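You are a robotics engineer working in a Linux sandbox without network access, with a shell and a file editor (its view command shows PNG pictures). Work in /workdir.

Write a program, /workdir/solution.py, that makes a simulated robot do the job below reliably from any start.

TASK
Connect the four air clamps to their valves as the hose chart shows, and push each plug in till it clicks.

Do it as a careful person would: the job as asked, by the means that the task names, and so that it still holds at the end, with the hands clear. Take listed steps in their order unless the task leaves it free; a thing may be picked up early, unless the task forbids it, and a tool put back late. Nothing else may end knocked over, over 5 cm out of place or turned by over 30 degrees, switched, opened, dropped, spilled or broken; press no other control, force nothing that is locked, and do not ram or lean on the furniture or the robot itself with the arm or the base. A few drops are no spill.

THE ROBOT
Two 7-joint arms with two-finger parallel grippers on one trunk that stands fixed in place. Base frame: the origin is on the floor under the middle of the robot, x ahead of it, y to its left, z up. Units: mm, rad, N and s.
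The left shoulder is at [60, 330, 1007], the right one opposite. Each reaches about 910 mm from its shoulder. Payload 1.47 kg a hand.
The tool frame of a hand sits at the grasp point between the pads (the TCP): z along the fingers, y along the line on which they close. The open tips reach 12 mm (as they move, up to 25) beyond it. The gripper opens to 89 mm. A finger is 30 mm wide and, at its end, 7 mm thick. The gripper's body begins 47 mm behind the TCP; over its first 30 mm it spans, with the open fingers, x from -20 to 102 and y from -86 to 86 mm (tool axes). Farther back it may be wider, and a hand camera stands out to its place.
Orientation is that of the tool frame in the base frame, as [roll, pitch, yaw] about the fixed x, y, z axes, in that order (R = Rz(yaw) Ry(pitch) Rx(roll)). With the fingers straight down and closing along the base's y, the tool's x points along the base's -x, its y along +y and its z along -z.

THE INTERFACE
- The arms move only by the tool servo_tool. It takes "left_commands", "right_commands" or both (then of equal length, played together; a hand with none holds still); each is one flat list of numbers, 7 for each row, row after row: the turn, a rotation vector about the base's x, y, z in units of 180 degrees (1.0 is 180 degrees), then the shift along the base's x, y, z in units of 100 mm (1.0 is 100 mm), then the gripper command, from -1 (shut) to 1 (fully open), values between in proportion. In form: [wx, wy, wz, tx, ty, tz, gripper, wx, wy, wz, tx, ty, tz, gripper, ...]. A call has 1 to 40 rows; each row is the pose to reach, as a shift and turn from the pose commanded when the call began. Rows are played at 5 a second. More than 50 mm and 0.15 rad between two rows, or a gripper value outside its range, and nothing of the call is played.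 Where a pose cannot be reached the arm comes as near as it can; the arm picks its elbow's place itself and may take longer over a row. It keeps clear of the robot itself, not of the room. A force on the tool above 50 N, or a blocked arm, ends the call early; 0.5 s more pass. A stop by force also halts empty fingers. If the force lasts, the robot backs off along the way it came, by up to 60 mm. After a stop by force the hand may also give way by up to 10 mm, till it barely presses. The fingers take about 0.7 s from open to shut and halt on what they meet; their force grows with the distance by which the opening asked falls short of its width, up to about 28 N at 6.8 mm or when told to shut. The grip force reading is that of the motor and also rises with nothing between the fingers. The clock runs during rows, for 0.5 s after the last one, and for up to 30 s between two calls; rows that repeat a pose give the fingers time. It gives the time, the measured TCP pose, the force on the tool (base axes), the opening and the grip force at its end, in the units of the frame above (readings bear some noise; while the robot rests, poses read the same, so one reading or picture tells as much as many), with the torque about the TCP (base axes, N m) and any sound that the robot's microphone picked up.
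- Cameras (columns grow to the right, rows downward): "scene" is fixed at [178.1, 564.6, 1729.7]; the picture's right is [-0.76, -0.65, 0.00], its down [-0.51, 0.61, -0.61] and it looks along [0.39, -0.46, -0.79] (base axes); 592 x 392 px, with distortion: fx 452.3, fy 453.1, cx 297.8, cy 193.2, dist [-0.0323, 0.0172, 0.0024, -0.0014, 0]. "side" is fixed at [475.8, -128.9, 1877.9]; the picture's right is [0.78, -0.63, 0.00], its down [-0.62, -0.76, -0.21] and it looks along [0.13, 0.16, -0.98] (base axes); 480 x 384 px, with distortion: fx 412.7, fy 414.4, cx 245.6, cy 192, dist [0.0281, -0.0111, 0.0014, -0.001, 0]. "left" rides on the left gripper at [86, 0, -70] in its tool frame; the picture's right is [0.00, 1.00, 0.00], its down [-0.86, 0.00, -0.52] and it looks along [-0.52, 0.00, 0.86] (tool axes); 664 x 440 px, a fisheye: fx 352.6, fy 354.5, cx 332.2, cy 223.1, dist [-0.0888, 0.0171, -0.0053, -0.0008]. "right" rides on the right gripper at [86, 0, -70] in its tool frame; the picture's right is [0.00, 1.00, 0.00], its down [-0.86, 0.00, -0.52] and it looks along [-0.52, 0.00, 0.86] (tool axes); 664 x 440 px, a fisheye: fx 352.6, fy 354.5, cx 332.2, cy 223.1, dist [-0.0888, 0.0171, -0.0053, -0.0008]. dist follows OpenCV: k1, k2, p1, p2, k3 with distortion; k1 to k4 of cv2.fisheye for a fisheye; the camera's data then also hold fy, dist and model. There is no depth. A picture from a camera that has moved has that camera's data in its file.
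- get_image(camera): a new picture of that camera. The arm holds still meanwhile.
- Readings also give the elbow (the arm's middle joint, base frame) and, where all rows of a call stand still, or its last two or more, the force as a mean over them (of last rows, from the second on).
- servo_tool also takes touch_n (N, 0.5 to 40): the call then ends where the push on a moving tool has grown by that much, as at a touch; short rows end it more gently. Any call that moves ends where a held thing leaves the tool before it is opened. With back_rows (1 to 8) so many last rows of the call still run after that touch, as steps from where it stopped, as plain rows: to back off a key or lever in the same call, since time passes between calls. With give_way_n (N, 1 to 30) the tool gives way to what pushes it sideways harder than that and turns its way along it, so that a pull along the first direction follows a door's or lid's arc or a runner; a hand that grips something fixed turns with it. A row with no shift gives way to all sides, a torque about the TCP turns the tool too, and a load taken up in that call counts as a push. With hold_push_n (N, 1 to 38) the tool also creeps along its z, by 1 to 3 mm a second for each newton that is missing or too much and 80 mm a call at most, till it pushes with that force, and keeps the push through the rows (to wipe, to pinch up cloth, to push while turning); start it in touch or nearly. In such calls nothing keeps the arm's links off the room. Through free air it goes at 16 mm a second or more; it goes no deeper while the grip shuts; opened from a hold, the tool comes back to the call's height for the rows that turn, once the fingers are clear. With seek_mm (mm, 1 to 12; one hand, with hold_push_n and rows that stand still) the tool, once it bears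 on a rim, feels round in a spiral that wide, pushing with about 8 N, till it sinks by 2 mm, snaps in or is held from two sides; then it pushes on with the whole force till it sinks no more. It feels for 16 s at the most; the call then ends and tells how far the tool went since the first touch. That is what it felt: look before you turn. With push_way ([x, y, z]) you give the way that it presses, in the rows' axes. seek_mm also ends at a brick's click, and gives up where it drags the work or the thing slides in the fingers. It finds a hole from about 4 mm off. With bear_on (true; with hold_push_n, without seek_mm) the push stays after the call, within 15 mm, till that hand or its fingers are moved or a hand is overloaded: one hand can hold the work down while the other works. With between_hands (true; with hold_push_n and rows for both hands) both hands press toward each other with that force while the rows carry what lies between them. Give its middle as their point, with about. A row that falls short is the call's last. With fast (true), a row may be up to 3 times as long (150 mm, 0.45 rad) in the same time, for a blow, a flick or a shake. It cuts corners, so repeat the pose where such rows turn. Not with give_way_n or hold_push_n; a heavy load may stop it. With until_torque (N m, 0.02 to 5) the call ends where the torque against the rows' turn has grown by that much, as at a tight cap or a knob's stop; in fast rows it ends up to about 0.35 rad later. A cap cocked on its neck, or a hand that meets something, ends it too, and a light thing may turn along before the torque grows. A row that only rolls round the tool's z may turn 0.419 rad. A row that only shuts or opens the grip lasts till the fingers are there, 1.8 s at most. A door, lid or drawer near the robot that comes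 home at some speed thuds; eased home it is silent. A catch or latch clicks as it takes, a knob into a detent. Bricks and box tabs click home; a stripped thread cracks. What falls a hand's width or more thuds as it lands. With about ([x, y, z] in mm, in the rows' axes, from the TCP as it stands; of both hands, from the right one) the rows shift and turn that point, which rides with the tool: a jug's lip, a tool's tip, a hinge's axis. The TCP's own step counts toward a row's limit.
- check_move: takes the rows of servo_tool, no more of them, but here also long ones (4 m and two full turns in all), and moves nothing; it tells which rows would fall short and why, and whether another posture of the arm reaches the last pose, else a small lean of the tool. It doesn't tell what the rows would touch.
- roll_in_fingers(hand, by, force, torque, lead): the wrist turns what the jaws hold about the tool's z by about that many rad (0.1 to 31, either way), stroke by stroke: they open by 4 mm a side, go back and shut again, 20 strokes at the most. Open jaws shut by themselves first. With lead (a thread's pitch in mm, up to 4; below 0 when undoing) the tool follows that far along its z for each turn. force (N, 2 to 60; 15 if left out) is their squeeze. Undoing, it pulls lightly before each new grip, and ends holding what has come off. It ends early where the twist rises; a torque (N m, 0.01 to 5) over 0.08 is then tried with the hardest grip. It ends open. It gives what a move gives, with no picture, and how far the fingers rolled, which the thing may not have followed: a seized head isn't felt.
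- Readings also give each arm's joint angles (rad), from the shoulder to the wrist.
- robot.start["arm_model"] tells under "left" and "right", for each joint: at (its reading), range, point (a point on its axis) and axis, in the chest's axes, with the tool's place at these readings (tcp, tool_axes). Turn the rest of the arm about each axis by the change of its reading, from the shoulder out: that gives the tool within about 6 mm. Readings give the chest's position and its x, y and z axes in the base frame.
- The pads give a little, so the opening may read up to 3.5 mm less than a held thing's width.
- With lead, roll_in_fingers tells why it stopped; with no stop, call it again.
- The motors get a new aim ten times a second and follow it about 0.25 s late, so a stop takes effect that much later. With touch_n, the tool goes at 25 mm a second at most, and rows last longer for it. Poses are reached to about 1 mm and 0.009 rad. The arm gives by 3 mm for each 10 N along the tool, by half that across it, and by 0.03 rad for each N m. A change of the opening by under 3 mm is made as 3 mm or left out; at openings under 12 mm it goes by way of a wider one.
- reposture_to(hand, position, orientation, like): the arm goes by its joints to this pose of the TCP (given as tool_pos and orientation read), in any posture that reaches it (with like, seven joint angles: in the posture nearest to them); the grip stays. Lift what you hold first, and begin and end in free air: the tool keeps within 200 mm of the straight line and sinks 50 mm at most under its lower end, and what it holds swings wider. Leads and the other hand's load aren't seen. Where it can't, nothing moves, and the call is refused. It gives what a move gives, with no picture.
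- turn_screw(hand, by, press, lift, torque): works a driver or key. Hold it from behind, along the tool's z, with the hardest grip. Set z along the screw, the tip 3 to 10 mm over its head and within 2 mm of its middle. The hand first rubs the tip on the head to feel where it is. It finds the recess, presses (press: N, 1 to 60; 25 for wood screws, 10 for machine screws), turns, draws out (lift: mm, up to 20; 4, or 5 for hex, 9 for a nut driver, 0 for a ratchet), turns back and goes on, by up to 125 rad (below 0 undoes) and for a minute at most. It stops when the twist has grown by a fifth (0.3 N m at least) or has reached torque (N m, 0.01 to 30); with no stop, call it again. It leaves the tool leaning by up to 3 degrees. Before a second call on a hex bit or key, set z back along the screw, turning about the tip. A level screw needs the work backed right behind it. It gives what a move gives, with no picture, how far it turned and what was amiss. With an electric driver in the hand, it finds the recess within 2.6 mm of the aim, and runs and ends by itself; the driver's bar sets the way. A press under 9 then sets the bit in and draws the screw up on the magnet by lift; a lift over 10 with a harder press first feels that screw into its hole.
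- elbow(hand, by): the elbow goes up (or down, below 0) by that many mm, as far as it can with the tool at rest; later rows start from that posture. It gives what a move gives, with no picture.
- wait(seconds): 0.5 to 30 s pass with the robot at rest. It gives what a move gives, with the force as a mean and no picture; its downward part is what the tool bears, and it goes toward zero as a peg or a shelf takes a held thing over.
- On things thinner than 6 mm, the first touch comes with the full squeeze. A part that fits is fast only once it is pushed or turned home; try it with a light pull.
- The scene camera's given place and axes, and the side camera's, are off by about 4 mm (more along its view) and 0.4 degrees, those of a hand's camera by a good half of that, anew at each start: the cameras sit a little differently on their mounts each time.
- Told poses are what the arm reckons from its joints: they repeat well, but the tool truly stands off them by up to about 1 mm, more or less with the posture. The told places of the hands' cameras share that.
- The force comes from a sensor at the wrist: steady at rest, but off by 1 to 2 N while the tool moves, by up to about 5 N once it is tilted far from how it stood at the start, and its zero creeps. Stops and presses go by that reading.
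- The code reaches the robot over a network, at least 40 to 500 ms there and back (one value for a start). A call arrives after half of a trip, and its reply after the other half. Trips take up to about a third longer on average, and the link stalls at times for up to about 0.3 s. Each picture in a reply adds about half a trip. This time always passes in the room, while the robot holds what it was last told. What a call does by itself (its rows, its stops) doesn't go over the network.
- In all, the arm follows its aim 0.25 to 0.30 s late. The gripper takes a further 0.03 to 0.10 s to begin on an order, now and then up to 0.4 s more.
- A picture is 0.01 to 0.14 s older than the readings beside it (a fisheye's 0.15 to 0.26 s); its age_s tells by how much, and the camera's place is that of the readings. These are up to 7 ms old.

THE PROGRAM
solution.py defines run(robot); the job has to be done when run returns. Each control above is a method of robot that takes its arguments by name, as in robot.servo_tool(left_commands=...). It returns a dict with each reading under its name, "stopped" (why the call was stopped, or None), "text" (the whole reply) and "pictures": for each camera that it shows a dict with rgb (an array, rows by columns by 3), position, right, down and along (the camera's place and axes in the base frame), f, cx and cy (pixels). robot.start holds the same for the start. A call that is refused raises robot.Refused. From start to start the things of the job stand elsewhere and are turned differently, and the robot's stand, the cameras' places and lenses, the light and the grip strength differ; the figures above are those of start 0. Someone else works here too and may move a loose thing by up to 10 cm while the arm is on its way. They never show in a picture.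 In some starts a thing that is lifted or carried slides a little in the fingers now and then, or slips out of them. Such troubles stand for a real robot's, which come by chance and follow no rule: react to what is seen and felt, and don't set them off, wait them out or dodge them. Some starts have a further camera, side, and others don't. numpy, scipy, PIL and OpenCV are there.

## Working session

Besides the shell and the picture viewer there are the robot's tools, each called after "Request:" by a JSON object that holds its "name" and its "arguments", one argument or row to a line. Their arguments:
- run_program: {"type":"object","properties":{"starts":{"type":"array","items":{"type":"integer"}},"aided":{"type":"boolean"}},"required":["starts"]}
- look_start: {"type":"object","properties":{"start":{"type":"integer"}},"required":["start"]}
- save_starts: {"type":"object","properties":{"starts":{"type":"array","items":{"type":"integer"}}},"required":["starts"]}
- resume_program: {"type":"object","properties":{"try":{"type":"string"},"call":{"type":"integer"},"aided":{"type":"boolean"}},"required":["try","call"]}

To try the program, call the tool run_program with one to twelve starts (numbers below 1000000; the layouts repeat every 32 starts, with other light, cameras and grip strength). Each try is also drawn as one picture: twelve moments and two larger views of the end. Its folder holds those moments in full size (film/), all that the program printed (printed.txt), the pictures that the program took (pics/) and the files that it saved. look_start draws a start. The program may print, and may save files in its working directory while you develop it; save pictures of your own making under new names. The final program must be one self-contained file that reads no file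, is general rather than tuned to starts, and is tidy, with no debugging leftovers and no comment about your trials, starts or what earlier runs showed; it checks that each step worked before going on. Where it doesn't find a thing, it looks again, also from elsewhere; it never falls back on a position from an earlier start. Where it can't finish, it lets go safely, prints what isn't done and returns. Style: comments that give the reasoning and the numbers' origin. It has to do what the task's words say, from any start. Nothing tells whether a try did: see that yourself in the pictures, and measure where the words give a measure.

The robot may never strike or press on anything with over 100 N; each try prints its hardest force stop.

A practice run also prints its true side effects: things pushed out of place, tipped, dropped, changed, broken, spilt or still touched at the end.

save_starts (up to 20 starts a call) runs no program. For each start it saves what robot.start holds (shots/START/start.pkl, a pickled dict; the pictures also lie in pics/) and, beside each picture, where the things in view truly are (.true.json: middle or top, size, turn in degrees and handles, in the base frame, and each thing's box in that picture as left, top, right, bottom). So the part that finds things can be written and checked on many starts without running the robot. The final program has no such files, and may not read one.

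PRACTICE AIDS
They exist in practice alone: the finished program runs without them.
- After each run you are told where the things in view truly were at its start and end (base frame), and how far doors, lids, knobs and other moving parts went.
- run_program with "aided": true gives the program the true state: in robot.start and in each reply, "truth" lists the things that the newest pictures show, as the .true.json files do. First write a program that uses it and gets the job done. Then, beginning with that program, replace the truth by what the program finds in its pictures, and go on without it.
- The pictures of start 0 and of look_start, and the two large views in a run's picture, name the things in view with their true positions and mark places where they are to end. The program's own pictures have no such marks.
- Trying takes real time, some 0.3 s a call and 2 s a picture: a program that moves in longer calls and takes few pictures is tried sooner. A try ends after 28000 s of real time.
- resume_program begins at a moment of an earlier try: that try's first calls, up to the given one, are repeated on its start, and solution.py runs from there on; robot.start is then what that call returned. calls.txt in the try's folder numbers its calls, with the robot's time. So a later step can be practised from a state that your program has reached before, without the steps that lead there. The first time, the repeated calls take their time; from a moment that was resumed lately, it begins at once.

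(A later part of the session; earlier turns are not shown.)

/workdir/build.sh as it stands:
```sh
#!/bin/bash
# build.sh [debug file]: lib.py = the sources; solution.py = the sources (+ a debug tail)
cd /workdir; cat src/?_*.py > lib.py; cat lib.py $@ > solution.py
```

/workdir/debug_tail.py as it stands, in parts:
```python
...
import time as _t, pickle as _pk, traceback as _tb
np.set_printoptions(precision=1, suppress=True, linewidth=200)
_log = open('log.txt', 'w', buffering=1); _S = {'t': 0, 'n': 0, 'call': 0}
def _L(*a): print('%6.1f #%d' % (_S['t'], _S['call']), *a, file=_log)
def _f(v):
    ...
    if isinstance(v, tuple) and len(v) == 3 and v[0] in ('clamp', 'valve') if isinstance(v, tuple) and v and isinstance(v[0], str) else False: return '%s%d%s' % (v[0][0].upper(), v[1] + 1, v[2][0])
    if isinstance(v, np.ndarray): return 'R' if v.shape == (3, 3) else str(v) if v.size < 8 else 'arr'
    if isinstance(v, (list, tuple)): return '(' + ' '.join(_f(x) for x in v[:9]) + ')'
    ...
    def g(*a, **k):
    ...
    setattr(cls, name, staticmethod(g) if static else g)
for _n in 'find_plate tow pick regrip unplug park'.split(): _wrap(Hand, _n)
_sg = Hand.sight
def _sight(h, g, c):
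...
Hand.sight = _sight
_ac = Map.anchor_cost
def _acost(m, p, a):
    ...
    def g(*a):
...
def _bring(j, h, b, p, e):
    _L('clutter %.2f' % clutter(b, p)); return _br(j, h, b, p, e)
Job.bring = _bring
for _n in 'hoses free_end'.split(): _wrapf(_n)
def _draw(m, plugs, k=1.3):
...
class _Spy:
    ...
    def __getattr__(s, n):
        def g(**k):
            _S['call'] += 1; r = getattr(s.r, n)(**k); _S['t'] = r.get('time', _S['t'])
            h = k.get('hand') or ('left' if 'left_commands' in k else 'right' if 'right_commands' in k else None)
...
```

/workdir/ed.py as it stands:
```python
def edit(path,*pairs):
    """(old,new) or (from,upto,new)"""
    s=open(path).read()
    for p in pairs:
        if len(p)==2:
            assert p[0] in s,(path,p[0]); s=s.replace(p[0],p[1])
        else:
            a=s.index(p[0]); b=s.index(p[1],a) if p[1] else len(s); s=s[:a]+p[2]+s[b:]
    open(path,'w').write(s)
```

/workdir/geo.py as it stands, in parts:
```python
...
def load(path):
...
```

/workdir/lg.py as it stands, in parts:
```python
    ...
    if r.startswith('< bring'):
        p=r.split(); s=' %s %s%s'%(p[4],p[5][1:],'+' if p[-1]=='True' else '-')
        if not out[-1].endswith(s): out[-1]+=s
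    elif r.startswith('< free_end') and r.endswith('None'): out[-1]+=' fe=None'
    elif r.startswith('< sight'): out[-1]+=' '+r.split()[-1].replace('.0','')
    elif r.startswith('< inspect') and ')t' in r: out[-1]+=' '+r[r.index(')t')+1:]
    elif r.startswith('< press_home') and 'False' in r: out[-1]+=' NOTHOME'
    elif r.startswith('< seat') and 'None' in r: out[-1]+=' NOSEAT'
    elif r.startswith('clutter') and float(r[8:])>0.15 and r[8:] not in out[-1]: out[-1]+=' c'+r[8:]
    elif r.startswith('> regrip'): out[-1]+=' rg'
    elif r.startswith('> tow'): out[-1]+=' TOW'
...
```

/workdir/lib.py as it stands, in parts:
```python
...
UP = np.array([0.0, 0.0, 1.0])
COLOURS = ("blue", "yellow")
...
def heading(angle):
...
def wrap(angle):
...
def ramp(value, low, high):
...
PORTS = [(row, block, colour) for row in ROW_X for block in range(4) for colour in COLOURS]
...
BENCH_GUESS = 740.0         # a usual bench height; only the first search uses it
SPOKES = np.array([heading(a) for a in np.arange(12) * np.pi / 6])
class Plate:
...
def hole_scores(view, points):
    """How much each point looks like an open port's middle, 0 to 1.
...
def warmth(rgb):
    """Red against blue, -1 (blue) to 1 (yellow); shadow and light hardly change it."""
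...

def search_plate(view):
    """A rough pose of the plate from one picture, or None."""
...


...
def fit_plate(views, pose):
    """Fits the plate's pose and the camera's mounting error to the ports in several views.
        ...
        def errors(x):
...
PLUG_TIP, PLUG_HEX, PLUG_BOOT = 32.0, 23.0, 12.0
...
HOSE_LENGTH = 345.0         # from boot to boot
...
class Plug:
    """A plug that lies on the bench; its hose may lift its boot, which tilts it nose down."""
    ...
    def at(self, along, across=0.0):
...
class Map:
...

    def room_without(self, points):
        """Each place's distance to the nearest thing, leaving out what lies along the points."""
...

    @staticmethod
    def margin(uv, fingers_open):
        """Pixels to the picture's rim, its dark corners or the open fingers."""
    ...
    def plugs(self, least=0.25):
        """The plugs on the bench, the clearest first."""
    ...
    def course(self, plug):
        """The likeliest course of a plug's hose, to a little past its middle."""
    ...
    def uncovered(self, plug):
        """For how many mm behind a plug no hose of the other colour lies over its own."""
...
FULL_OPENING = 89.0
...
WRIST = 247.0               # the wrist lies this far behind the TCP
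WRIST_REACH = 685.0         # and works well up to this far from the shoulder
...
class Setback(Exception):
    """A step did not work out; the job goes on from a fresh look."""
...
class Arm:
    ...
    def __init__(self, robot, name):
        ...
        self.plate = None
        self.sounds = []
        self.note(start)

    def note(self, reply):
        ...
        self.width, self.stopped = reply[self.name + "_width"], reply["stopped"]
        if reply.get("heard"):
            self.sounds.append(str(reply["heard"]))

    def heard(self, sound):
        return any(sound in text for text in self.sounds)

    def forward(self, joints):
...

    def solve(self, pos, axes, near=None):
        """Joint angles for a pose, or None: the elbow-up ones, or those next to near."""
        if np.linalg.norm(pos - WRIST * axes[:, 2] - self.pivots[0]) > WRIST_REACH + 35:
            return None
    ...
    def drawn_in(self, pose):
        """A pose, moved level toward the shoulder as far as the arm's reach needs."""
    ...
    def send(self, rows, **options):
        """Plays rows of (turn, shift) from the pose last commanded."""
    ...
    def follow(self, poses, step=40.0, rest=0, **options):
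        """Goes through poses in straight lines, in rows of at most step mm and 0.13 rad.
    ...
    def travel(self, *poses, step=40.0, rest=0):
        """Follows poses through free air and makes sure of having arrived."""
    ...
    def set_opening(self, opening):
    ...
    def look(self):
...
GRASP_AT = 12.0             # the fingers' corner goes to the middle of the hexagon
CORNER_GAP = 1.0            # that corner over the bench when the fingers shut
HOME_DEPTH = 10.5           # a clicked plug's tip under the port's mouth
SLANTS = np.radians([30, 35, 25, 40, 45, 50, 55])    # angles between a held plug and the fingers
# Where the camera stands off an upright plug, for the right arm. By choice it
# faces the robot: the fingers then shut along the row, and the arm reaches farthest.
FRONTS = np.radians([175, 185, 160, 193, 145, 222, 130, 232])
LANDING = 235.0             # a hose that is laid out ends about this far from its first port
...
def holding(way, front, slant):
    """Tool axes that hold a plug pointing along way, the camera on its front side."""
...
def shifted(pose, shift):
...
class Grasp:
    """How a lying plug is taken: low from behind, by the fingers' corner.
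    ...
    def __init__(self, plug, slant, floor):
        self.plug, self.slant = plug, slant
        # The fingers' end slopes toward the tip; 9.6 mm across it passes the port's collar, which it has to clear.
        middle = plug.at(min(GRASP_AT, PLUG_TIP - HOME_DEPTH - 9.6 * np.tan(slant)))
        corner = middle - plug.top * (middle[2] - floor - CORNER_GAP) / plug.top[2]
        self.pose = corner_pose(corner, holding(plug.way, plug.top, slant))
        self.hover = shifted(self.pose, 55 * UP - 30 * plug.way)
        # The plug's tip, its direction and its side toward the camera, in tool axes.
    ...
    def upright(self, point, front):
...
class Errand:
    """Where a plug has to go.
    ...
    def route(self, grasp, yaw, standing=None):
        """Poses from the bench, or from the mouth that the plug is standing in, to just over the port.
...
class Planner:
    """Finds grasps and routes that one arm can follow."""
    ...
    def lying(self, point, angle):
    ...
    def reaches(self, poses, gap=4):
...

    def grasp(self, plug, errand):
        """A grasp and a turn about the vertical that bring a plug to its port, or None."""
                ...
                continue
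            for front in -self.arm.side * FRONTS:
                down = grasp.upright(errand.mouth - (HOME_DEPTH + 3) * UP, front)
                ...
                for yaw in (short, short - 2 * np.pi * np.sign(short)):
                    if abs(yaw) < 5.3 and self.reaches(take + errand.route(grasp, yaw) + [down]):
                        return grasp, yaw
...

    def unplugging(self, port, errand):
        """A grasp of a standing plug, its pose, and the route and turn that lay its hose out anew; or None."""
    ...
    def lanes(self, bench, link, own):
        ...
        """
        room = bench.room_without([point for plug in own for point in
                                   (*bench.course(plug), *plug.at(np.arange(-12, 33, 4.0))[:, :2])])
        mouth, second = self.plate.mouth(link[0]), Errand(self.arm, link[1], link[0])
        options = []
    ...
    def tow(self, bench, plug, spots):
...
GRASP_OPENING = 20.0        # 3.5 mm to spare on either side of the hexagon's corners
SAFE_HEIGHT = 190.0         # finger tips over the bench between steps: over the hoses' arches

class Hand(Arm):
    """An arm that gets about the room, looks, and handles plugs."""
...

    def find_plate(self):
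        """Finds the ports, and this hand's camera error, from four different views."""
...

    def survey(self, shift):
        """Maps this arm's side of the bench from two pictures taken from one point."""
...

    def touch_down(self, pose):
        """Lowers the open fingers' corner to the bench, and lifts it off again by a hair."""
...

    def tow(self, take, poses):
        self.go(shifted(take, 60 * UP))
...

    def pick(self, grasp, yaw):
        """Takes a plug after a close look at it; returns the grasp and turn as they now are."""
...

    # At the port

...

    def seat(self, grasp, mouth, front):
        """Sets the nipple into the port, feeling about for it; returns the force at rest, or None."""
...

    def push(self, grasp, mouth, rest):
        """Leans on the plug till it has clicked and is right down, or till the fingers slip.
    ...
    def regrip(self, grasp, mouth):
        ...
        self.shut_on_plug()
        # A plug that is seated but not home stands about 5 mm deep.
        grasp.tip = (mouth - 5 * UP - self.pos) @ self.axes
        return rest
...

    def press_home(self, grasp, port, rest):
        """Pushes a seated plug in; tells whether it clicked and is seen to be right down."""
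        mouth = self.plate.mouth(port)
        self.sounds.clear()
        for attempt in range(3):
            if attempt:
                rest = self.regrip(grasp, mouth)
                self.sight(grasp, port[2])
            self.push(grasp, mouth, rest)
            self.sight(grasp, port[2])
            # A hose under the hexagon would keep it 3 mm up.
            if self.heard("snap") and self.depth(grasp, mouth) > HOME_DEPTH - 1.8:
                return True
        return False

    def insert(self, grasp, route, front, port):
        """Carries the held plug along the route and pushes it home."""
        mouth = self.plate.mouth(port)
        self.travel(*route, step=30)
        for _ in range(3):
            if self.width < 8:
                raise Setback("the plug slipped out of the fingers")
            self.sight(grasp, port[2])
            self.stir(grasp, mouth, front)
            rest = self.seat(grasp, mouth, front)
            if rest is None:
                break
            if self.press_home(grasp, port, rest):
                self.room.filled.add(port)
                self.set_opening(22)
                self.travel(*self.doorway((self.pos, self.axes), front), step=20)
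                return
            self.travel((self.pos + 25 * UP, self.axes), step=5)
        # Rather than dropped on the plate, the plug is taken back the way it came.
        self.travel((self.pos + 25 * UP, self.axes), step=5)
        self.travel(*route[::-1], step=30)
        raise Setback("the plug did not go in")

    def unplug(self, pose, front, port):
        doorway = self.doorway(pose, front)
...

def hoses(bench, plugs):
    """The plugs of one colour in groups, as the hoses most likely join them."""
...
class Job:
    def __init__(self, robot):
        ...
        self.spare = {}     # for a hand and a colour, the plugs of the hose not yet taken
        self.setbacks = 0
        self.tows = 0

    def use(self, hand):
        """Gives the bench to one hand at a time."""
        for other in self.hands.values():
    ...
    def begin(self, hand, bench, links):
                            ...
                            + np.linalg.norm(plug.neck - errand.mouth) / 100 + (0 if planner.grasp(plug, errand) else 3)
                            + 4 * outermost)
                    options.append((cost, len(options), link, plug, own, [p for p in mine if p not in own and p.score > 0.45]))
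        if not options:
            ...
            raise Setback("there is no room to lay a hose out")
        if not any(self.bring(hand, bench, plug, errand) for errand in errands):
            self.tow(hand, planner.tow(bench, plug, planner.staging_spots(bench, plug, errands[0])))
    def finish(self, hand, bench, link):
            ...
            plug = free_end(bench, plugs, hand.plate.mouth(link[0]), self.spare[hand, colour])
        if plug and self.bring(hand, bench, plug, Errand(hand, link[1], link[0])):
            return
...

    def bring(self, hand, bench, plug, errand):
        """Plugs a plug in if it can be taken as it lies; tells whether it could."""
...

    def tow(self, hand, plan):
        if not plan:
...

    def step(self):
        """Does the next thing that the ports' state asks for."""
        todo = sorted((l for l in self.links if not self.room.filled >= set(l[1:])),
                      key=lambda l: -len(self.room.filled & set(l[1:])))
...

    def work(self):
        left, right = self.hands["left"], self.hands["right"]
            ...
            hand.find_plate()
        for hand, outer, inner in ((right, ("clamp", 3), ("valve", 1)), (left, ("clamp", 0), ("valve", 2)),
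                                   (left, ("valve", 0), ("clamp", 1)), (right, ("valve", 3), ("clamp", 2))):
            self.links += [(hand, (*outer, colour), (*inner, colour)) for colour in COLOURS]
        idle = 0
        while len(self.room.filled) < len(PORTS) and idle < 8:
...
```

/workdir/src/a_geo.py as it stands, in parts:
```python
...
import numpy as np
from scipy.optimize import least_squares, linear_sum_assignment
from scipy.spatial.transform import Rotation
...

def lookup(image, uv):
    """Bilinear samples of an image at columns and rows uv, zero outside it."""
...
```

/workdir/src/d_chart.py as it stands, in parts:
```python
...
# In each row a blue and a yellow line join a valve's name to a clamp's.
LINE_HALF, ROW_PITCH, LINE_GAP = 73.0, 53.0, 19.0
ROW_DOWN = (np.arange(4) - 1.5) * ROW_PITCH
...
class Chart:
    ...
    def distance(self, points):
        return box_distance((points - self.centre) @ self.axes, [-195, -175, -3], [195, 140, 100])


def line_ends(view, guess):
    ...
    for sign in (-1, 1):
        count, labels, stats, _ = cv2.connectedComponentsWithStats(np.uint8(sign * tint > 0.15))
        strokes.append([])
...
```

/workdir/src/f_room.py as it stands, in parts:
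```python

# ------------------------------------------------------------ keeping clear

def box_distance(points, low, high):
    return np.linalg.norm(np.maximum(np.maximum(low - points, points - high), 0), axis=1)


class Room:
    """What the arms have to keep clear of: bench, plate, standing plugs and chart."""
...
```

View /workdir/v/a.png

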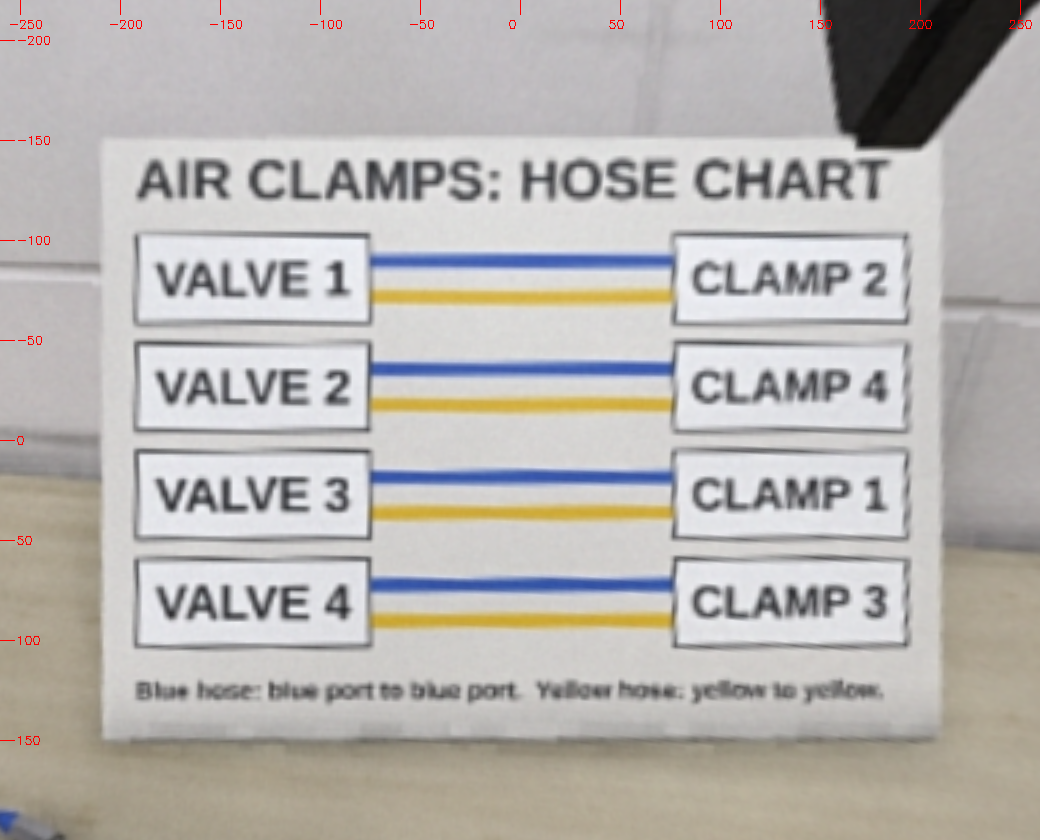

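```bash
cd /workdir && python3 - <<'E'
from ed import edit
edit('src/d_chart.py',
("LINE_HALF, ROW_PITCH, LINE_GAP = 73.0, 53.0, 19.0","LINE_HALF, ROW_PITCH, LINE_GAP = 75.5, 54.0, 18.0\nVALVE_DIGIT, CLAMP_DIGIT = -92.0, 177.0\nCLAMP_PRINT = 0.94          # the clamps' names are printed smaller by this much"),
("""        return box_distance((points - self.centre) @ self.axes, [-195, -175, -3], [195, 140, 100])
""",'''        """How far points are from the board (420 by 300 mm) and the stand behind it."""
        return box_distance((points - self.centre) @ self.axes, [-215, -155, -3], [215, 155, 100])

    def patch(self, view, middle, half, scale=1.0):
        places = scale * Grid((-half[0], half[0]), (-half[1], half[1]), 0, 0.5).points[..., :2]
        return view.sample(view.grey, self.points(places + middle))

    def read(self, view):
        """For each valve, the index of its clamp; None if the digits are not clear.

        The valves are listed as 1 to 4, so their digits serve as the patterns for the clamps'.
        """
        patterns = [self.patch(view, (VALVE_DIGIT, row), (9, 12), 1 / CLAMP_PRINT) for row in ROW_DOWN]
        digits = [self.patch(view, (CLAMP_DIGIT, row), (14, 17)) for row in ROW_DOWN]
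        fits = np.array([[cv2.matchTemplate(digit, pattern, cv2.TM_CCOEFF_NORMED).max() for pattern in patterns]
                         for digit in digits])
        clamps = fits.argmax(1).tolist()
        return clamps if len(set(clamps)) == 4 and fits.max(1).min() > 0.6 else None
"""'''[:-3]),
("count, labels, stats, _ =","_, labels, stats, _ ="))
open('src/d_chart.py','a').write('''

def find_chart(view, plate):
    """The chart as one picture shows it, or None."""
    # Any plane behind the plate keeps straight lines straight, so a rough guess will do.
    guess = np.r_[plate.centre + [300, 0, 60], 0, 0.5]
    ends = line_ends(view, Chart(guess))
    if ends is None:
        return None
    fit = least_squares(lambda pose: (view.project(Chart(pose).points(LINE_ENDS)) - ends).ravel(), guess,
                        loss="soft_l1", x_scale=[1, 1, 1, 0.01, 0.01])
    return Chart(fit.x) if np.median(np.abs(fit.fun)) < 1.5 else None
''')
edit('src/a_geo.py',("from scipy.optimize import least_squares, linear_sum_assignment","from scipy.optimize import least_squares"),
("def lookup(image, uv):",'''def box_distance(points, low, high):
    return np.linalg.norm(np.maximum(np.maximum(low - points, points - high), 0), axis=1)


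def lookup(image, uv):'''))
edit('src/f_room.py',("def box_distance(points, low, high):","class Room:",""),("keeping clear\n\nclass","keeping clear\n\nclass"))
E
./build.sh; cat > t16.py <<'E'
from rr import *
for s in (0,1,2,6,10,13):
    run=f'017_start{s}'; pl,m=calib(run,'right'); V=[View(load(f),m) for f in files(run)[4:]]
    out=[]
    for v in V:
        c=find_chart(v,pl); r=c.read(v)
        patterns = [c.patch(v, (VALVE_DIGIT, row), (9, 12), 1 / CLAMP_PRINT) for row in ROW_DOWN]
        digits = [c.patch(v, (CLAMP_DIGIT, row), (14, 17)) for row in ROW_DOWN]
        F=np.sort([[cv2.matchTemplate(d, p, cv2.TM_CCOEFF_NORMED).max() for p in patterns] for d in digits],1)
        out.append('%s %s %.2f %.2f'%(c.centre.round(),r,F[:,-1].min(),(F[:,-1]-F[:,-2]).min()))
    print(s,*out)
E
python3 t16.py
```

```text
0 [992.   8. 874.] [1, 3, 0, 2] 0.97 0.12 [992.   9. 874.] [1, 3, 0, 2] 0.94 0.13 [991.   8. 874.] [1, 3, 0, 2] 0.97 0.16
1 [ 985. -119.  874.] [1, 3, 0, 2] 0.97 0.11 [ 984. -118.  875.] [1, 3, 0, 2] 0.97 0.12 [ 984. -119.  874.] [1, 3, 0, 2] 0.97 0.14
2 [977. -93. 873.] [1, 3, 0, 2] 0.99 0.11 [978. -92. 873.] [1, 3, 0, 2] 0.98 0.14 [978. -92. 873.] [1, 3, 0, 2] 0.98 0.12
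6 [1004.   59.  873.] [1, 3, 0, 2] 0.98 0.10 [1005.   60.  873.] [1, 3, 0, 2] 0.97 0.11 [1003.   59.  874.] [1, 3, 0, 2] 0.97 0.09
10 [980. -37. 874.] [1, 3, 0, 2] 0.98 0.09 [978. -37. 875.] [1, 3, 0, 2] 0.93 0.12 [979. -36. 874.] [1, 3, 0, 2] 0.98 0.14
13 [990.  19. 874.] [1, 3, 0, 2] 0.96 0.14 [990.  19. 874.] [1, 3, 0, 2] 0.96 0.15 [990.  18. 873.] [1, 3, 0, 2] 0.97 0.15
```

```bash
cd /workdir && python3 - <<'E'
from ed import edit
edit('src/d_chart.py',("fits.max(1).min() > 0.6","fits.max(1).min() > 0.8"))
edit('src/c_bench.py',
("    def room_without(self, points):","    @staticmethod\n    def margin",
'''    def room_without(self, plugs):
        """Each place's distance to the nearest thing other than these plugs and their hoses."""
        bare = self.bare.astype(np.uint8)
        for plug in plugs:
            for point in (*self.course(plug), *plug.at(np.arange(-PLUG_BOOT, PLUG_TIP + 1, 4))[:, :2]):
                row, column = np.rint((point - self.grid.origin) / self.grid.step).astype(int).tolist()
                cv2.circle(bare, (column, row), int(10 / self.grid.step), 1, -1)
        return self.grid.step * cv2.distanceTransform(bare * ~self.on_plate, cv2.DIST_L2, 5)

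'''))
edit('src/e_arm.py',
("""    def solve(self, pos, axes, near=None):""",'''    def span(self, pos, axes):
        return np.linalg.norm(pos - WRIST * axes[:, 2] - self.pivots[0])

    def solve(self, pos, axes, near=None):'''),
("if np.linalg.norm(pos - WRIST * axes[:, 2] - self.pivots[0]) > WRIST_REACH + 35:","if self.span(pos, axes) > WRIST_REACH + 35:"),
("""        self.sounds = []
""","""        self.sounds = ""
"""),
("""        if reply.get("heard"):
            self.sounds.append(str(reply["heard"]))

    def heard(self, sound):
        return any(sound in text for text in self.sounds)
""",'''        self.sounds += str(reply.get("heard") or "")

    def heard(self, sound):
        """Whether a sound was heard since it was last forgotten."""
        return sound in self.sounds

    def forget(self, sound):
        self.sounds = self.sounds.replace(sound, "")
'''))
edit('src/g_plan.py',
("# Where the camera stands","STEEP_SLANTS = np.radians([85, 70])                  # likewise, for a plug that is only to be turned round\n# Where the camera stands"),
("""        self.plug, self.slant = plug, slant
""","""        self.plug, self.slant = plug, min(slant, STEEP_SLANTS[0] - plug.tilt)
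"""),
("9.6 * np.tan(slant)))","9.6 * np.tan(min(slant, SLANTS.max()))))"),
("holding(plug.way, plug.top, slant))\n        self.hover","holding(plug.way, plug.top, self.slant))\n        self.hover"),
("    def grasp(self, plug, errand):","            for front in -self.arm.side * FRONTS:",
'''    def takes(self, grasp, onward=()):
        """Whether the arm can make a grasp, with reach to spare for a closer look's corrections, and go on."""
        return (self.arm.span(*grasp.pose) < WRIST_REACH + 22
                and self.reaches([self.arm.drawn_in(grasp.hover), grasp.pose, *onward]))

    def grasp(self, plug, errand):
        """A grasp and a turn about the vertical that bring a plug to its port, or None."""
        for slant in SLANTS:
            grasp = Grasp(plug, slant, self.plate.bench)
            if not self.takes(grasp):
                continue
'''),
("self.reaches(take + errand.route(grasp, yaw) + [down])","self.takes(grasp, errand.route(grasp, yaw) + [down])"),
("    def unplugging(self, port, errand):",
'''    def turning(self, bench, plug, errand):
        """For a plug that points the wrong way: a steep grasp to turn it with, then as for grasp; or None."""
        steeps = (Grasp(plug, slant, self.plate.bench) for slant in STEEP_SLANTS)
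        steep = next((grasp for grasp in steeps if self.takes(grasp)), None)
        if steep is None:
            return None
        room, options = bench.room_without([plug]), []
        for swing, x, y in itertools.product(np.radians(range(-120, 121, 15)), range(-50, 26, 25), range(-50, 51, 25)):
            angle = plug.angle + swing
            spot = self.lying(plug.at(GRASP_AT) + [x, y, 0] - GRASP_AT * heading(angle), angle)
            taut = errand.anchor is not None and (np.linalg.norm(spot.neck - errand.anchor)
                                                  > max(LANDING + 20, np.linalg.norm(plug.neck - errand.anchor)))
            if (not taut and bench.grid.sample(room, spot.at(np.arange(-12, 33, 11))).min() > 15
                    and self.arm.span(*Grasp(spot, SLANTS[1], self.plate.bench).pose) < WRIST_REACH + 10):
                options.append((abs(swing) / 0.8 + np.hypot(x, y) / 30, len(options), spot))
        for _, _, spot in sorted(options)[:25]:
            plan = self.grasp(spot, errand)
            if plan and self.takes(steep, [Grasp(spot, slant, self.plate.bench).pose
                                           for slant in np.linspace(steep.slant, plan[0].slant, 3)]):
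                return steep, *plan
        return None

    def unplugging(self, port, errand):'''),
("        room = bench.room_without([point for plug in own","        mouth, second","        room = bench.room_without(own)\n"))
edit('src/h_hand.py',
("    def find_plate(self):","    def survey(self, shift):",
'''    def port_views(self, middle):
        """Three close pictures of the ports, from places well apart."""
        s = self.side
        near = np.array([middle[0], s * max(s * middle[1], 40), middle[2]])
        self.opening = FULL_OPENING
        return [self.look_from(near + eye, middle, top) for eye, top in (
            ([-110, 30 * s, 235], [-1, -0.5 * s, 0]), ([-30, 70 * s, 260], [0, -s, 0]), ([10, 0, 260], [1, 0, 0]))]

    def find_plate(self):
        """Finds the ports, and this hand's camera error, from four different views."""
        s = self.side
        for y in (50, -150, 250, 0):
            view = self.look_from([500, s * max(y + 30, 0), BENCH_GUESS + 340], [660, s * y, BENCH_GUESS], [-1, 0, 0])
            pose = search_plate(view)
            if pose is None:
                continue
            plate, mount, agreeing = fit_plate([view] + self.port_views(pose[:3]), pose)
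            if agreeing >= 32:
                # Each arm keeps its own plate, which takes up that arm's own errors.
                self.plate, self.mount = plate, mount
                self.room.plate, self.room.bench = plate, plate.bench
                return
        raise Setback("the plate with the ports was not found")

    def read_chart(self):
        """Finds the chart behind the plate; returns each valve's clamp."""
        centre = self.plate.centre
        for eye, aside in (([-130, 60, 260], 0), ([-60, -60, 240], -120), ([-60, 160, 240], 160), ([-200, 100, 300], 0)):
            view = self.look_from(centre + np.multiply(eye, [1, self.side, 1]), centre + [330, aside * self.side, 130], -UP)
            chart = find_chart(view, self.plate)
            clamps = chart and chart.read(view)
            if clamps:
                self.room.chart = chart
                return clamps
        raise Setback("the hose chart could not be read")

'''),
("    def touch_down(self, pose):","    def tow(self, take",
'''    def feel_bench(self, pose):
        """Lowers the open fingers' corner to the bench, and lifts it off again by a hair."""
        self.follow([shifted(pose, -5 * UP)], 1.5, touch_n=3)
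        self.follow([(np.r_[pose[0][:2], self.pos[2] + CORNER_GAP], pose[1])])

    def touch_down(self, pose):
        self.opening = GRASP_OPENING
        self.travel(shifted(pose, 25 * UP), shifted(pose, 12 * UP), rest=1)
        self.feel_bench(pose)

'''),
("    def pick(self, grasp, yaw):","    # At the port",
'''    def pick(self, grasp):
        """Takes a plug after a close look at it; returns the grasp as it was made."""
        made = Grasp(self.inspect(grasp), grasp.slant, self.plate.bench)
        self.touch_down(made.pose)
        self.shut_on_plug()
        return made

    def turn_round(self, steep, low):
        """Sets a steeply held plug down as the low grasp has it, and changes to that grasp.

        The fingers open only just, so that the hose cannot turn the plug back meanwhile.
        """
        held = steep.plug
        plug = Plug(held.colour, np.r_[low.plug.neck[:2], held.neck[2]], low.plug.angle, held.score, held.tilt)
        grasps = [Grasp(plug, slant, self.plate.bench) for slant in np.linspace(steep.slant, low.slant, 7)]
        poses = [shifted(grasp.pose, 2 * UP) for grasp in grasps]
        self.travel(shifted(steep.pose, 16 * UP), shifted(poses[0], 14 * UP), poses[0], step=10, rest=1)
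        self.set_opening(16)
        self.travel(*poses, step=10)
        pose = shifted(poses[-1], (self.slide(grasps[-1], plug.colour) or 0) * heading(plug.angle))
        self.travel(pose, rest=1)
        self.feel_bench(pose)
        self.shut_on_plug()
        return grasps[-1]

    def slide(self, grasp, colour):
        """How much farther out than reckoned the camera sees the plug's boot; None if that is hidden."""
        view = self.look()
        along = np.arange(-26, 32, 0.25)
        spots = (grasp.tip + 4.5 * grasp.front + np.multiply.outer(along - PLUG_TIP, grasp.way)[:, None]
                 + np.multiply.outer([-11, 11, -2.7, 0, 2.7], [0, 1, 0]))
        tint = warmth(view.sample(view.rgb, self.pos + spots @ self.axes.T)) * (1 if colour == "yellow" else -1)
        paint = ramp(tint, 0.2, 0.45)
        # The other colour, or this one on the fingers as well, is a hose that passes in front.
        shown = (1 - paint[:, :2].max(1)) * (1 - ramp(-tint[:, 2:], 0.3, 0.5).max(1))
        # The boot is 9 mm of paint before 15 mm of steel; its face looks 0.7 mm farther out than it is.
        fits = np.correlate((paint[:, 2:].mean(1) - 0.5) * shown, np.r_[np.full(36, 1 / 36), np.full(60, -1 / 60)], "valid")
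        face = fits.argmax() + 36
        return along[face] - 0.7 if fits.max() > 0.45 and shown[face - 8:face + 12].mean() > 0.7 else None

    def sight(self, grasp, colour):
        """Corrects where the plug's tip is taken to be; tells whether the camera could see that."""
        slide = self.slide(grasp, colour)
        grasp.tip = grasp.tip + (slide or 0) * grasp.way
        return slide is not None

'''),
("    def seat(self, grasp, mouth, front):","    def push(self",
'''    def seat(self, grasp, aim, front):
        """Sets the nipple down at the aim; if it sinks in there, returns the force at rest."""
        self.travel(grasp.upright(aim + 4 * UP, front))
        self.travel(grasp.upright(aim + 3 * UP, front), rest=2)
        rest, touched = self.force, None
        for _ in range(16):
            load, depth = self.force - rest, self.depth(grasp, aim)
            if touched is None and load[2] > 1.5:
                touched = depth
            if load[2] > 11 or depth > HOME_DEPTH:
                break
            if touched is None:
                self.send([(np.zeros(3), -2 * UP)])
            else:
                self.lean(3, load)
        # In the hole the nipple sinks by 2 to 4 mm under 11 N; on the rim it stays put.
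        if touched is not None and touched < 6 and depth - touched > 1.2:
            return rest
        self.ease(rest)
        return None

'''),
("""        # A plug that is seated but not home stands about 5 mm deep.
        grasp.tip = (mouth - 5 * UP""","""        # A plug that is seated but not home stands about 5.5 mm deep.
        grasp.tip = (mouth - 5.5 * UP"""),
("    def press_home(self, grasp, port, rest):","    def unplug(self",
'''    def press_home(self, grasp, port, rest):
        """Pushes a seated plug in; tells whether it clicked."""
        mouth = self.plate.mouth(port)
        self.forget("snap")
        self.push(grasp, mouth, rest)
        for _ in range(2):
            # A plug that is seen right down without a click went down beside the port, and must not be let go.
            if self.heard("snap") or (self.sight(grasp, port[2]) and self.depth(grasp, mouth) > HOME_DEPTH - 1.2):
                break
            self.push(grasp, mouth, self.regrip(grasp, mouth))
        return self.heard("snap")

    def insert(self, grasp, route, front, port):
        """Carries the held plug along the route and pushes it home."""
        mouth = self.plate.mouth(port)
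        self.travel(*route, step=30)
        pushes, fresh = 0, True
        for ahead, aside in FEELING:
            if self.width < 8:
                raise Setback("the plug slipped out of the fingers")
            if fresh:
                self.sight(grasp, port[2])
                self.stir(grasp, mouth, front)
            rest = self.seat(grasp, mouth + ahead * heading(front) + aside * heading(front + np.pi / 2), front)
            fresh = rest is not None
            if fresh and self.press_home(grasp, port, rest):
                self.room.filled.add(port)
                self.set_opening(22)
                self.travel(*self.doorway((self.pos, self.axes), front), step=20)
                return
            self.travel((self.pos + (self.depth(grasp, mouth) + (20 if fresh else 7)) * UP, self.axes), step=6)
            pushes += fresh
            if pushes == 3:
                break
        # Rather than dropped on the plate, the plug is taken back the way it came.
        self.travel(*route[::-1], step=30)
        raise Setback("the plug did not go in")

'''),
("""        self.sounds.clear()
""",""),
("SAFE_HEIGHT = 190.0 ","""# Places (toward the camera, sideways) at which a port's hole is felt for. The camera
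# cannot see how a held plug lies toward or away from it, so that way comes first.
FEELING = ((0, 0), (4, 0), (-4, 0), (8, 0), (-8, 0), (0, 0), (0, 3), (0, -3), (12, 0), (-12, 0))
SAFE_HEIGHT = 190.0 """))
edit('src/b_plate.py',("def search_plate(view):",'''def plugged(views, plate):
    """For each port, how much more it looks plugged than open in these views, -1 to 1."""
    patch = Grid((-1.5, 1.6), (-1.5, 1.6), 0, 0.5).points.reshape(-1, 3)
    signs = np.array([[-1 if port[2] == "blue" else 1] for port in PORTS])
    votes = []
    for view in views:
        # A standing plug's boot is 22 to 33 mm over the mouth.
        boots = view.sample(warmth(view.rgb), plate.mouths[:, None] + 26 * UP + 2.5 * SPOKES)
        holes = hole_scores(view, plate.mouths[:, None] + patch).max(1)
        votes.append(ramp(signs * boots, 0.2, 0.45).mean(1) - ramp(holes, 0.15, 0.4))
    return np.mean(votes, 0)


def search_plate(view):'''))
edit('src/i_job.py',
("def hoses(bench, plugs):",'''def is_free(bench, plug):
    """Whether a plug can be taken as it lies.

    A hose across the first 70 mm of its own would be caught between that and the fingers, and come along.
    """
    return clutter(bench, plug) < 0.4 and bench.uncovered(plug) > 70


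def hoses(bench, plugs):'''),
("""                            + 4 * outermost)
""","""                            + 4 * outermost + 8 * (not is_free(bench, plug))
                            + 3 * any(bench.uncovered(p) < HOSE_LENGTH for p in own))
"""),
("if not any(self.bring(hand, bench, plug, errand) for errand in errands):","if not self.bring(hand, bench, plug, errands):"),
("self.bring(hand, bench, plug, Errand(hand, link[1], link[0]))","self.bring(hand, bench, plug, [Errand(hand, link[1], link[0])])"),
("    def bring(self, hand, bench, plug, errand):","    def tow(self, hand, plan):",
'''    def bring(self, hand, bench, plug, errands):
        """Does one of the errands with a plug if it can be taken where it lies; tells whether it could."""
        planner = Planner(hand, self.room)
        for turning, errand in itertools.product((False, True), errands if is_free(bench, plug) else []):
            plan = planner.turning(bench, plug, errand) if turning else planner.grasp(plug, errand)
            if plan:
                *_, low, yaw = plan
                grasp = hand.pick(plan[0])
                if turning:
                    grasp = hand.turn_round(grasp, low)
                yaw += wrap(low.plug.angle - grasp.plug.angle)
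                hand.insert(grasp, errand.route(grasp, yaw), grasp.plug.angle + yaw, errand.port)
                self.tows = 0
                return True
        return False

'''),
("    def step(self):","        todo = sorted",'''    def check_ports(self):
        """Strikes off the plugged ports that are seen to be open."""
        hand = self.busy
        hand.forget("pop")
        scores = plugged(hand.port_views(hand.plate.centre), hand.plate)
        self.room.filled -= {port for port, score in zip(PORTS, scores) if score < -0.2}

    def step(self):
        """Does the next thing that the ports' state asks for."""
'''),
("        for hand, outer, inner in ((right","        idle = 0",'''        self.share_out(right.read_chart())
'''),
("    def work(self):",'''    def share_out(self, clamps):
        """Gives each arm the two valves and clamps nearer to it, and sets the order of work.

        Links that end at an inner valve come first: their hoses are the ones that others sag onto.
        """
        pairs = sorted(enumerate(clamps), key=sum)
        for hand, share in ((self.hands["left"], pairs[:2]), (self.hands["right"], pairs[2:])):
            for valve, clamp in share:
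                outer, inner = sorted([("valve", valve), ("clamp", clamp)], key=lambda block: hand.side * block[1])
                self.links += [(hand, (*outer, colour), (*inner, colour)) for colour in COLOURS]
        self.links.sort(key=lambda link: (link[1][0], link[0].side * (1 if link[1][0] == "clamp" else -1)))

    def work(self):'''),
("""                self.setbacks = 0
            except""","""                self.setbacks = 0
                # A pop is a plug coming out of its port.
                if self.busy.heard("pop") or len(self.room.filled) == len(PORTS):
                    self.check_ports()
            except"""))
edit('debug_tail.py',
("_sg = Hand.sight","_ac = Map",'''_sg = Hand.slide
def _slide(h, g, c):
    r = _sg(h, g, c); _L('< sight = %s/%.1f' % ('?' if r is None else '%.1f' % r, h.plate.centre[2] - (h.pos + h.axes @ (g.tip + (r or 0) * g.way))[2])); return r
Hand.slide = _slide
_dw = Hand.insert
def _ins(h, g, route, front, port):
    _L('errand', _f(port), 'front %.0f slant %.0f' % (np.degrees(front) % 360, np.degrees(g.slant))); _dw(h, g, route, front, port)
    if 'truth' in h.robot.start:
        h.look(); m = h.plate.mouth(port); T = _S['truth']; T = T['things'] if isinstance(T, dict) else T
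        _L('truez', [t['centre'][2] for t in T if 'plug' in t['name'] and np.hypot(*(t['centre'] - m)[:2]) < 6])
Hand.insert = _ins
'''),
("'find_plate tow pick regrip unplug park'","'find_plate read_chart tow pick turn_round regrip unplug park'"),
("for _n in 'hoses free_end'","for _n in 'hoses free_end plugged'"),
("_L('clutter %.2f' % clutter(b, p))","_L('clutter %.2f' % clutter(b, p), 'u', b.uncovered(p))"),
("_S['t'] = r.get('time', _S['t'])","_S['t'] = r.get('time', _S['t']); _S['truth'] = r.get('truth')"),
("v.size < 8","v.size < 17"),("np.set_printoptions(precision=1,","np.set_printoptions(precision=1,"))
edit('lg.py',
("p=r.split(); s=' %s %s%s'%(p[4],p[5][1:],'+' if p[-1]=='True' else '-')","p=r.split(); s=' %s %s%s'%(p[4],p[5][2:].rstrip(')') if p[-1]=='False' else '','' if p[-1]=='True' else '-')"),
("    elif r.startswith('clutter')","    elif r.startswith('> regrip')","""    elif r.startswith('clutter'): p=r.split(); out[-1]+=(' c'+p[1])*(float(p[1])>.3)+(' u'+p[3])*(float(p[3])<200)
    elif r.startswith('errand'): out[-1]+=' >'+r.split()[1]
    elif r.startswith('truez'): out[-1]+=' z'+r[7:-1].replace('.0','') if not re.search('80[5-7]',r) else ''
    elif r.startswith('> turn_round'): out[-1]+=' TURN'
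    elif r.startswith('< plugged'): v=[float(x) for x in r[r.index('[')+1:-1].split()]; out[-1]+=' CHK(%d,%.1f)'%(sum(x>0 for x in v),min(v,key=abs))
"""),
("elif r.startswith('< sight'): out[-1]+=' '+r.split()[-1].replace('.0','')","""elif r.startswith('< sight'):
        a,b=r.split()[-1].split('/'); b=float(b)
        if a=='?' or (b<-10 and abs(float(a))>2.5) or (b>-10 and not 4.5<b<7) : out[-1]+=' %s/%.0f'%(a,b)"""),
("out[-1]+=' NOSEAT'","out[-1]+=' x'"))
E
./build.sh debug_tail.py; python3 -m pyflakes lib.py 2>&1 | head; cat > t17.py <<'E'
from rr import *; import pickle,time
class Rb: start=pickle.load(open('shots/0/start.pkl','rb'))
C=lambda k,c:('clamp',k-1,{'b':'blue','y':'yellow'}[c]); V=lambda k,c:('valve',k-1,{'b':'blue','y':'yellow'}[c])
j=Job(Rb); j.share_out([1,3,0,2]); print([(h.name[0],a[:2],b[:2]) for h,a,b in j.links[::2]])
for s,c,n,o,i,xy in ((1,798,'left',V(1,'b'),C(2,'b'),(707,253)),(1,904,'left',V(1,'b'),C(2,'b'),(732,240)),(1,815,'left',V(1,'b'),C(2,'b'),(734,298)),(6,1210,'left',V(1,'y'),C(2,'y'),(728,318)),(6,1227,'left',V(1,'y'),C(2,'y'),(682,334)),(0,88,'right',C(4,'b'),V(2,'b'),(650,-213)),(4,993,'right',V(4,'b'),C(3,'b'),(727,-225)),(0,1041,'left',V(1,'y'),C(2,'y'),(780,391)),(0,944,'left',V(1,'y'),None,(747,336)),(0,792,'left',V(1,'b'),None,(785,227)),(2,891,'left',V(1,'b'),C(2,'b'),(755,294))):
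    m=survey(f'016_start{s}',c); h=j.hands[n]; h.plate=j.room.plate=m.plate; j.room.bench=m.plate.bench; j.room.filled=set(PORTS)-{i or o}
    p=min(m.plugs(),key=lambda p:np.hypot(*(p.neck[:2]-xy))); e=Errand(h,i,o) if i else Errand(h,o,outward=1.7*h.side)
    t=time.time(); r=Planner(h,j.room).turning(m,p,e)
    print(s,c,p.neck[:2].round(),round(np.degrees(p.angle)),r and (np.degrees([r[0].slant,r[1].slant,r[1].plug.angle,r[2]]).round(),r[1].plug.neck[:2].round()),'%.1fs'%(time.time()-t))
E
python3 t17.py
```

```text
python3.13: No module named pyflakes
[('r', ('clamp', 3), ('valve', 1)), ('l', ('clamp', 0), ('valve', 2)), ('l', ('valve', 0), ('clamp', 1)), ('r', ('valve', 3), ('clamp', 2))]
1 798 [707. 253.] 123 (array([  85.,   35.,   78., -253.]), array([698., 251.])) 0.1s
1 904 [732. 240.] 114 (array([  85.,   35.,   69., -244.]), array([723., 240.])) 0.1s
1 815 [734. 298.] 107 (array([  85.,   30.,   77., -252.]), array([728., 297.])) 0.1s
6 1210 [728. 318.] 157 (array([  85.,   45.,   82., -257.]), array([715., 311.])) 0.1s
6 1227 [682. 334.] 168 (array([  85.,   40.,   93., -268.]), array([671., 324.])) 0.1s
0 88 [ 650. -213.] -115 (array([  85.,   35., -100.,  275.]), array([ 647., -237.])) 0.3s
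4 993 [ 727. -225.] -114 (array([ 85.,  55., -54., 229.]), array([ 690., -252.])) 0.4s
0 1041 [780. 391.] 103 None 0.0s
0 944 [747. 336.] -105 (array([  85.,   30.,  -75., -100.]), array([741., 336.])) 0.1s
0 792 [785. 227.] -109 None 0.0s
2 891 [755. 294.] 103 (array([  85.,   30.,   73., -248.]), array([749., 294.])) 0.1s
```

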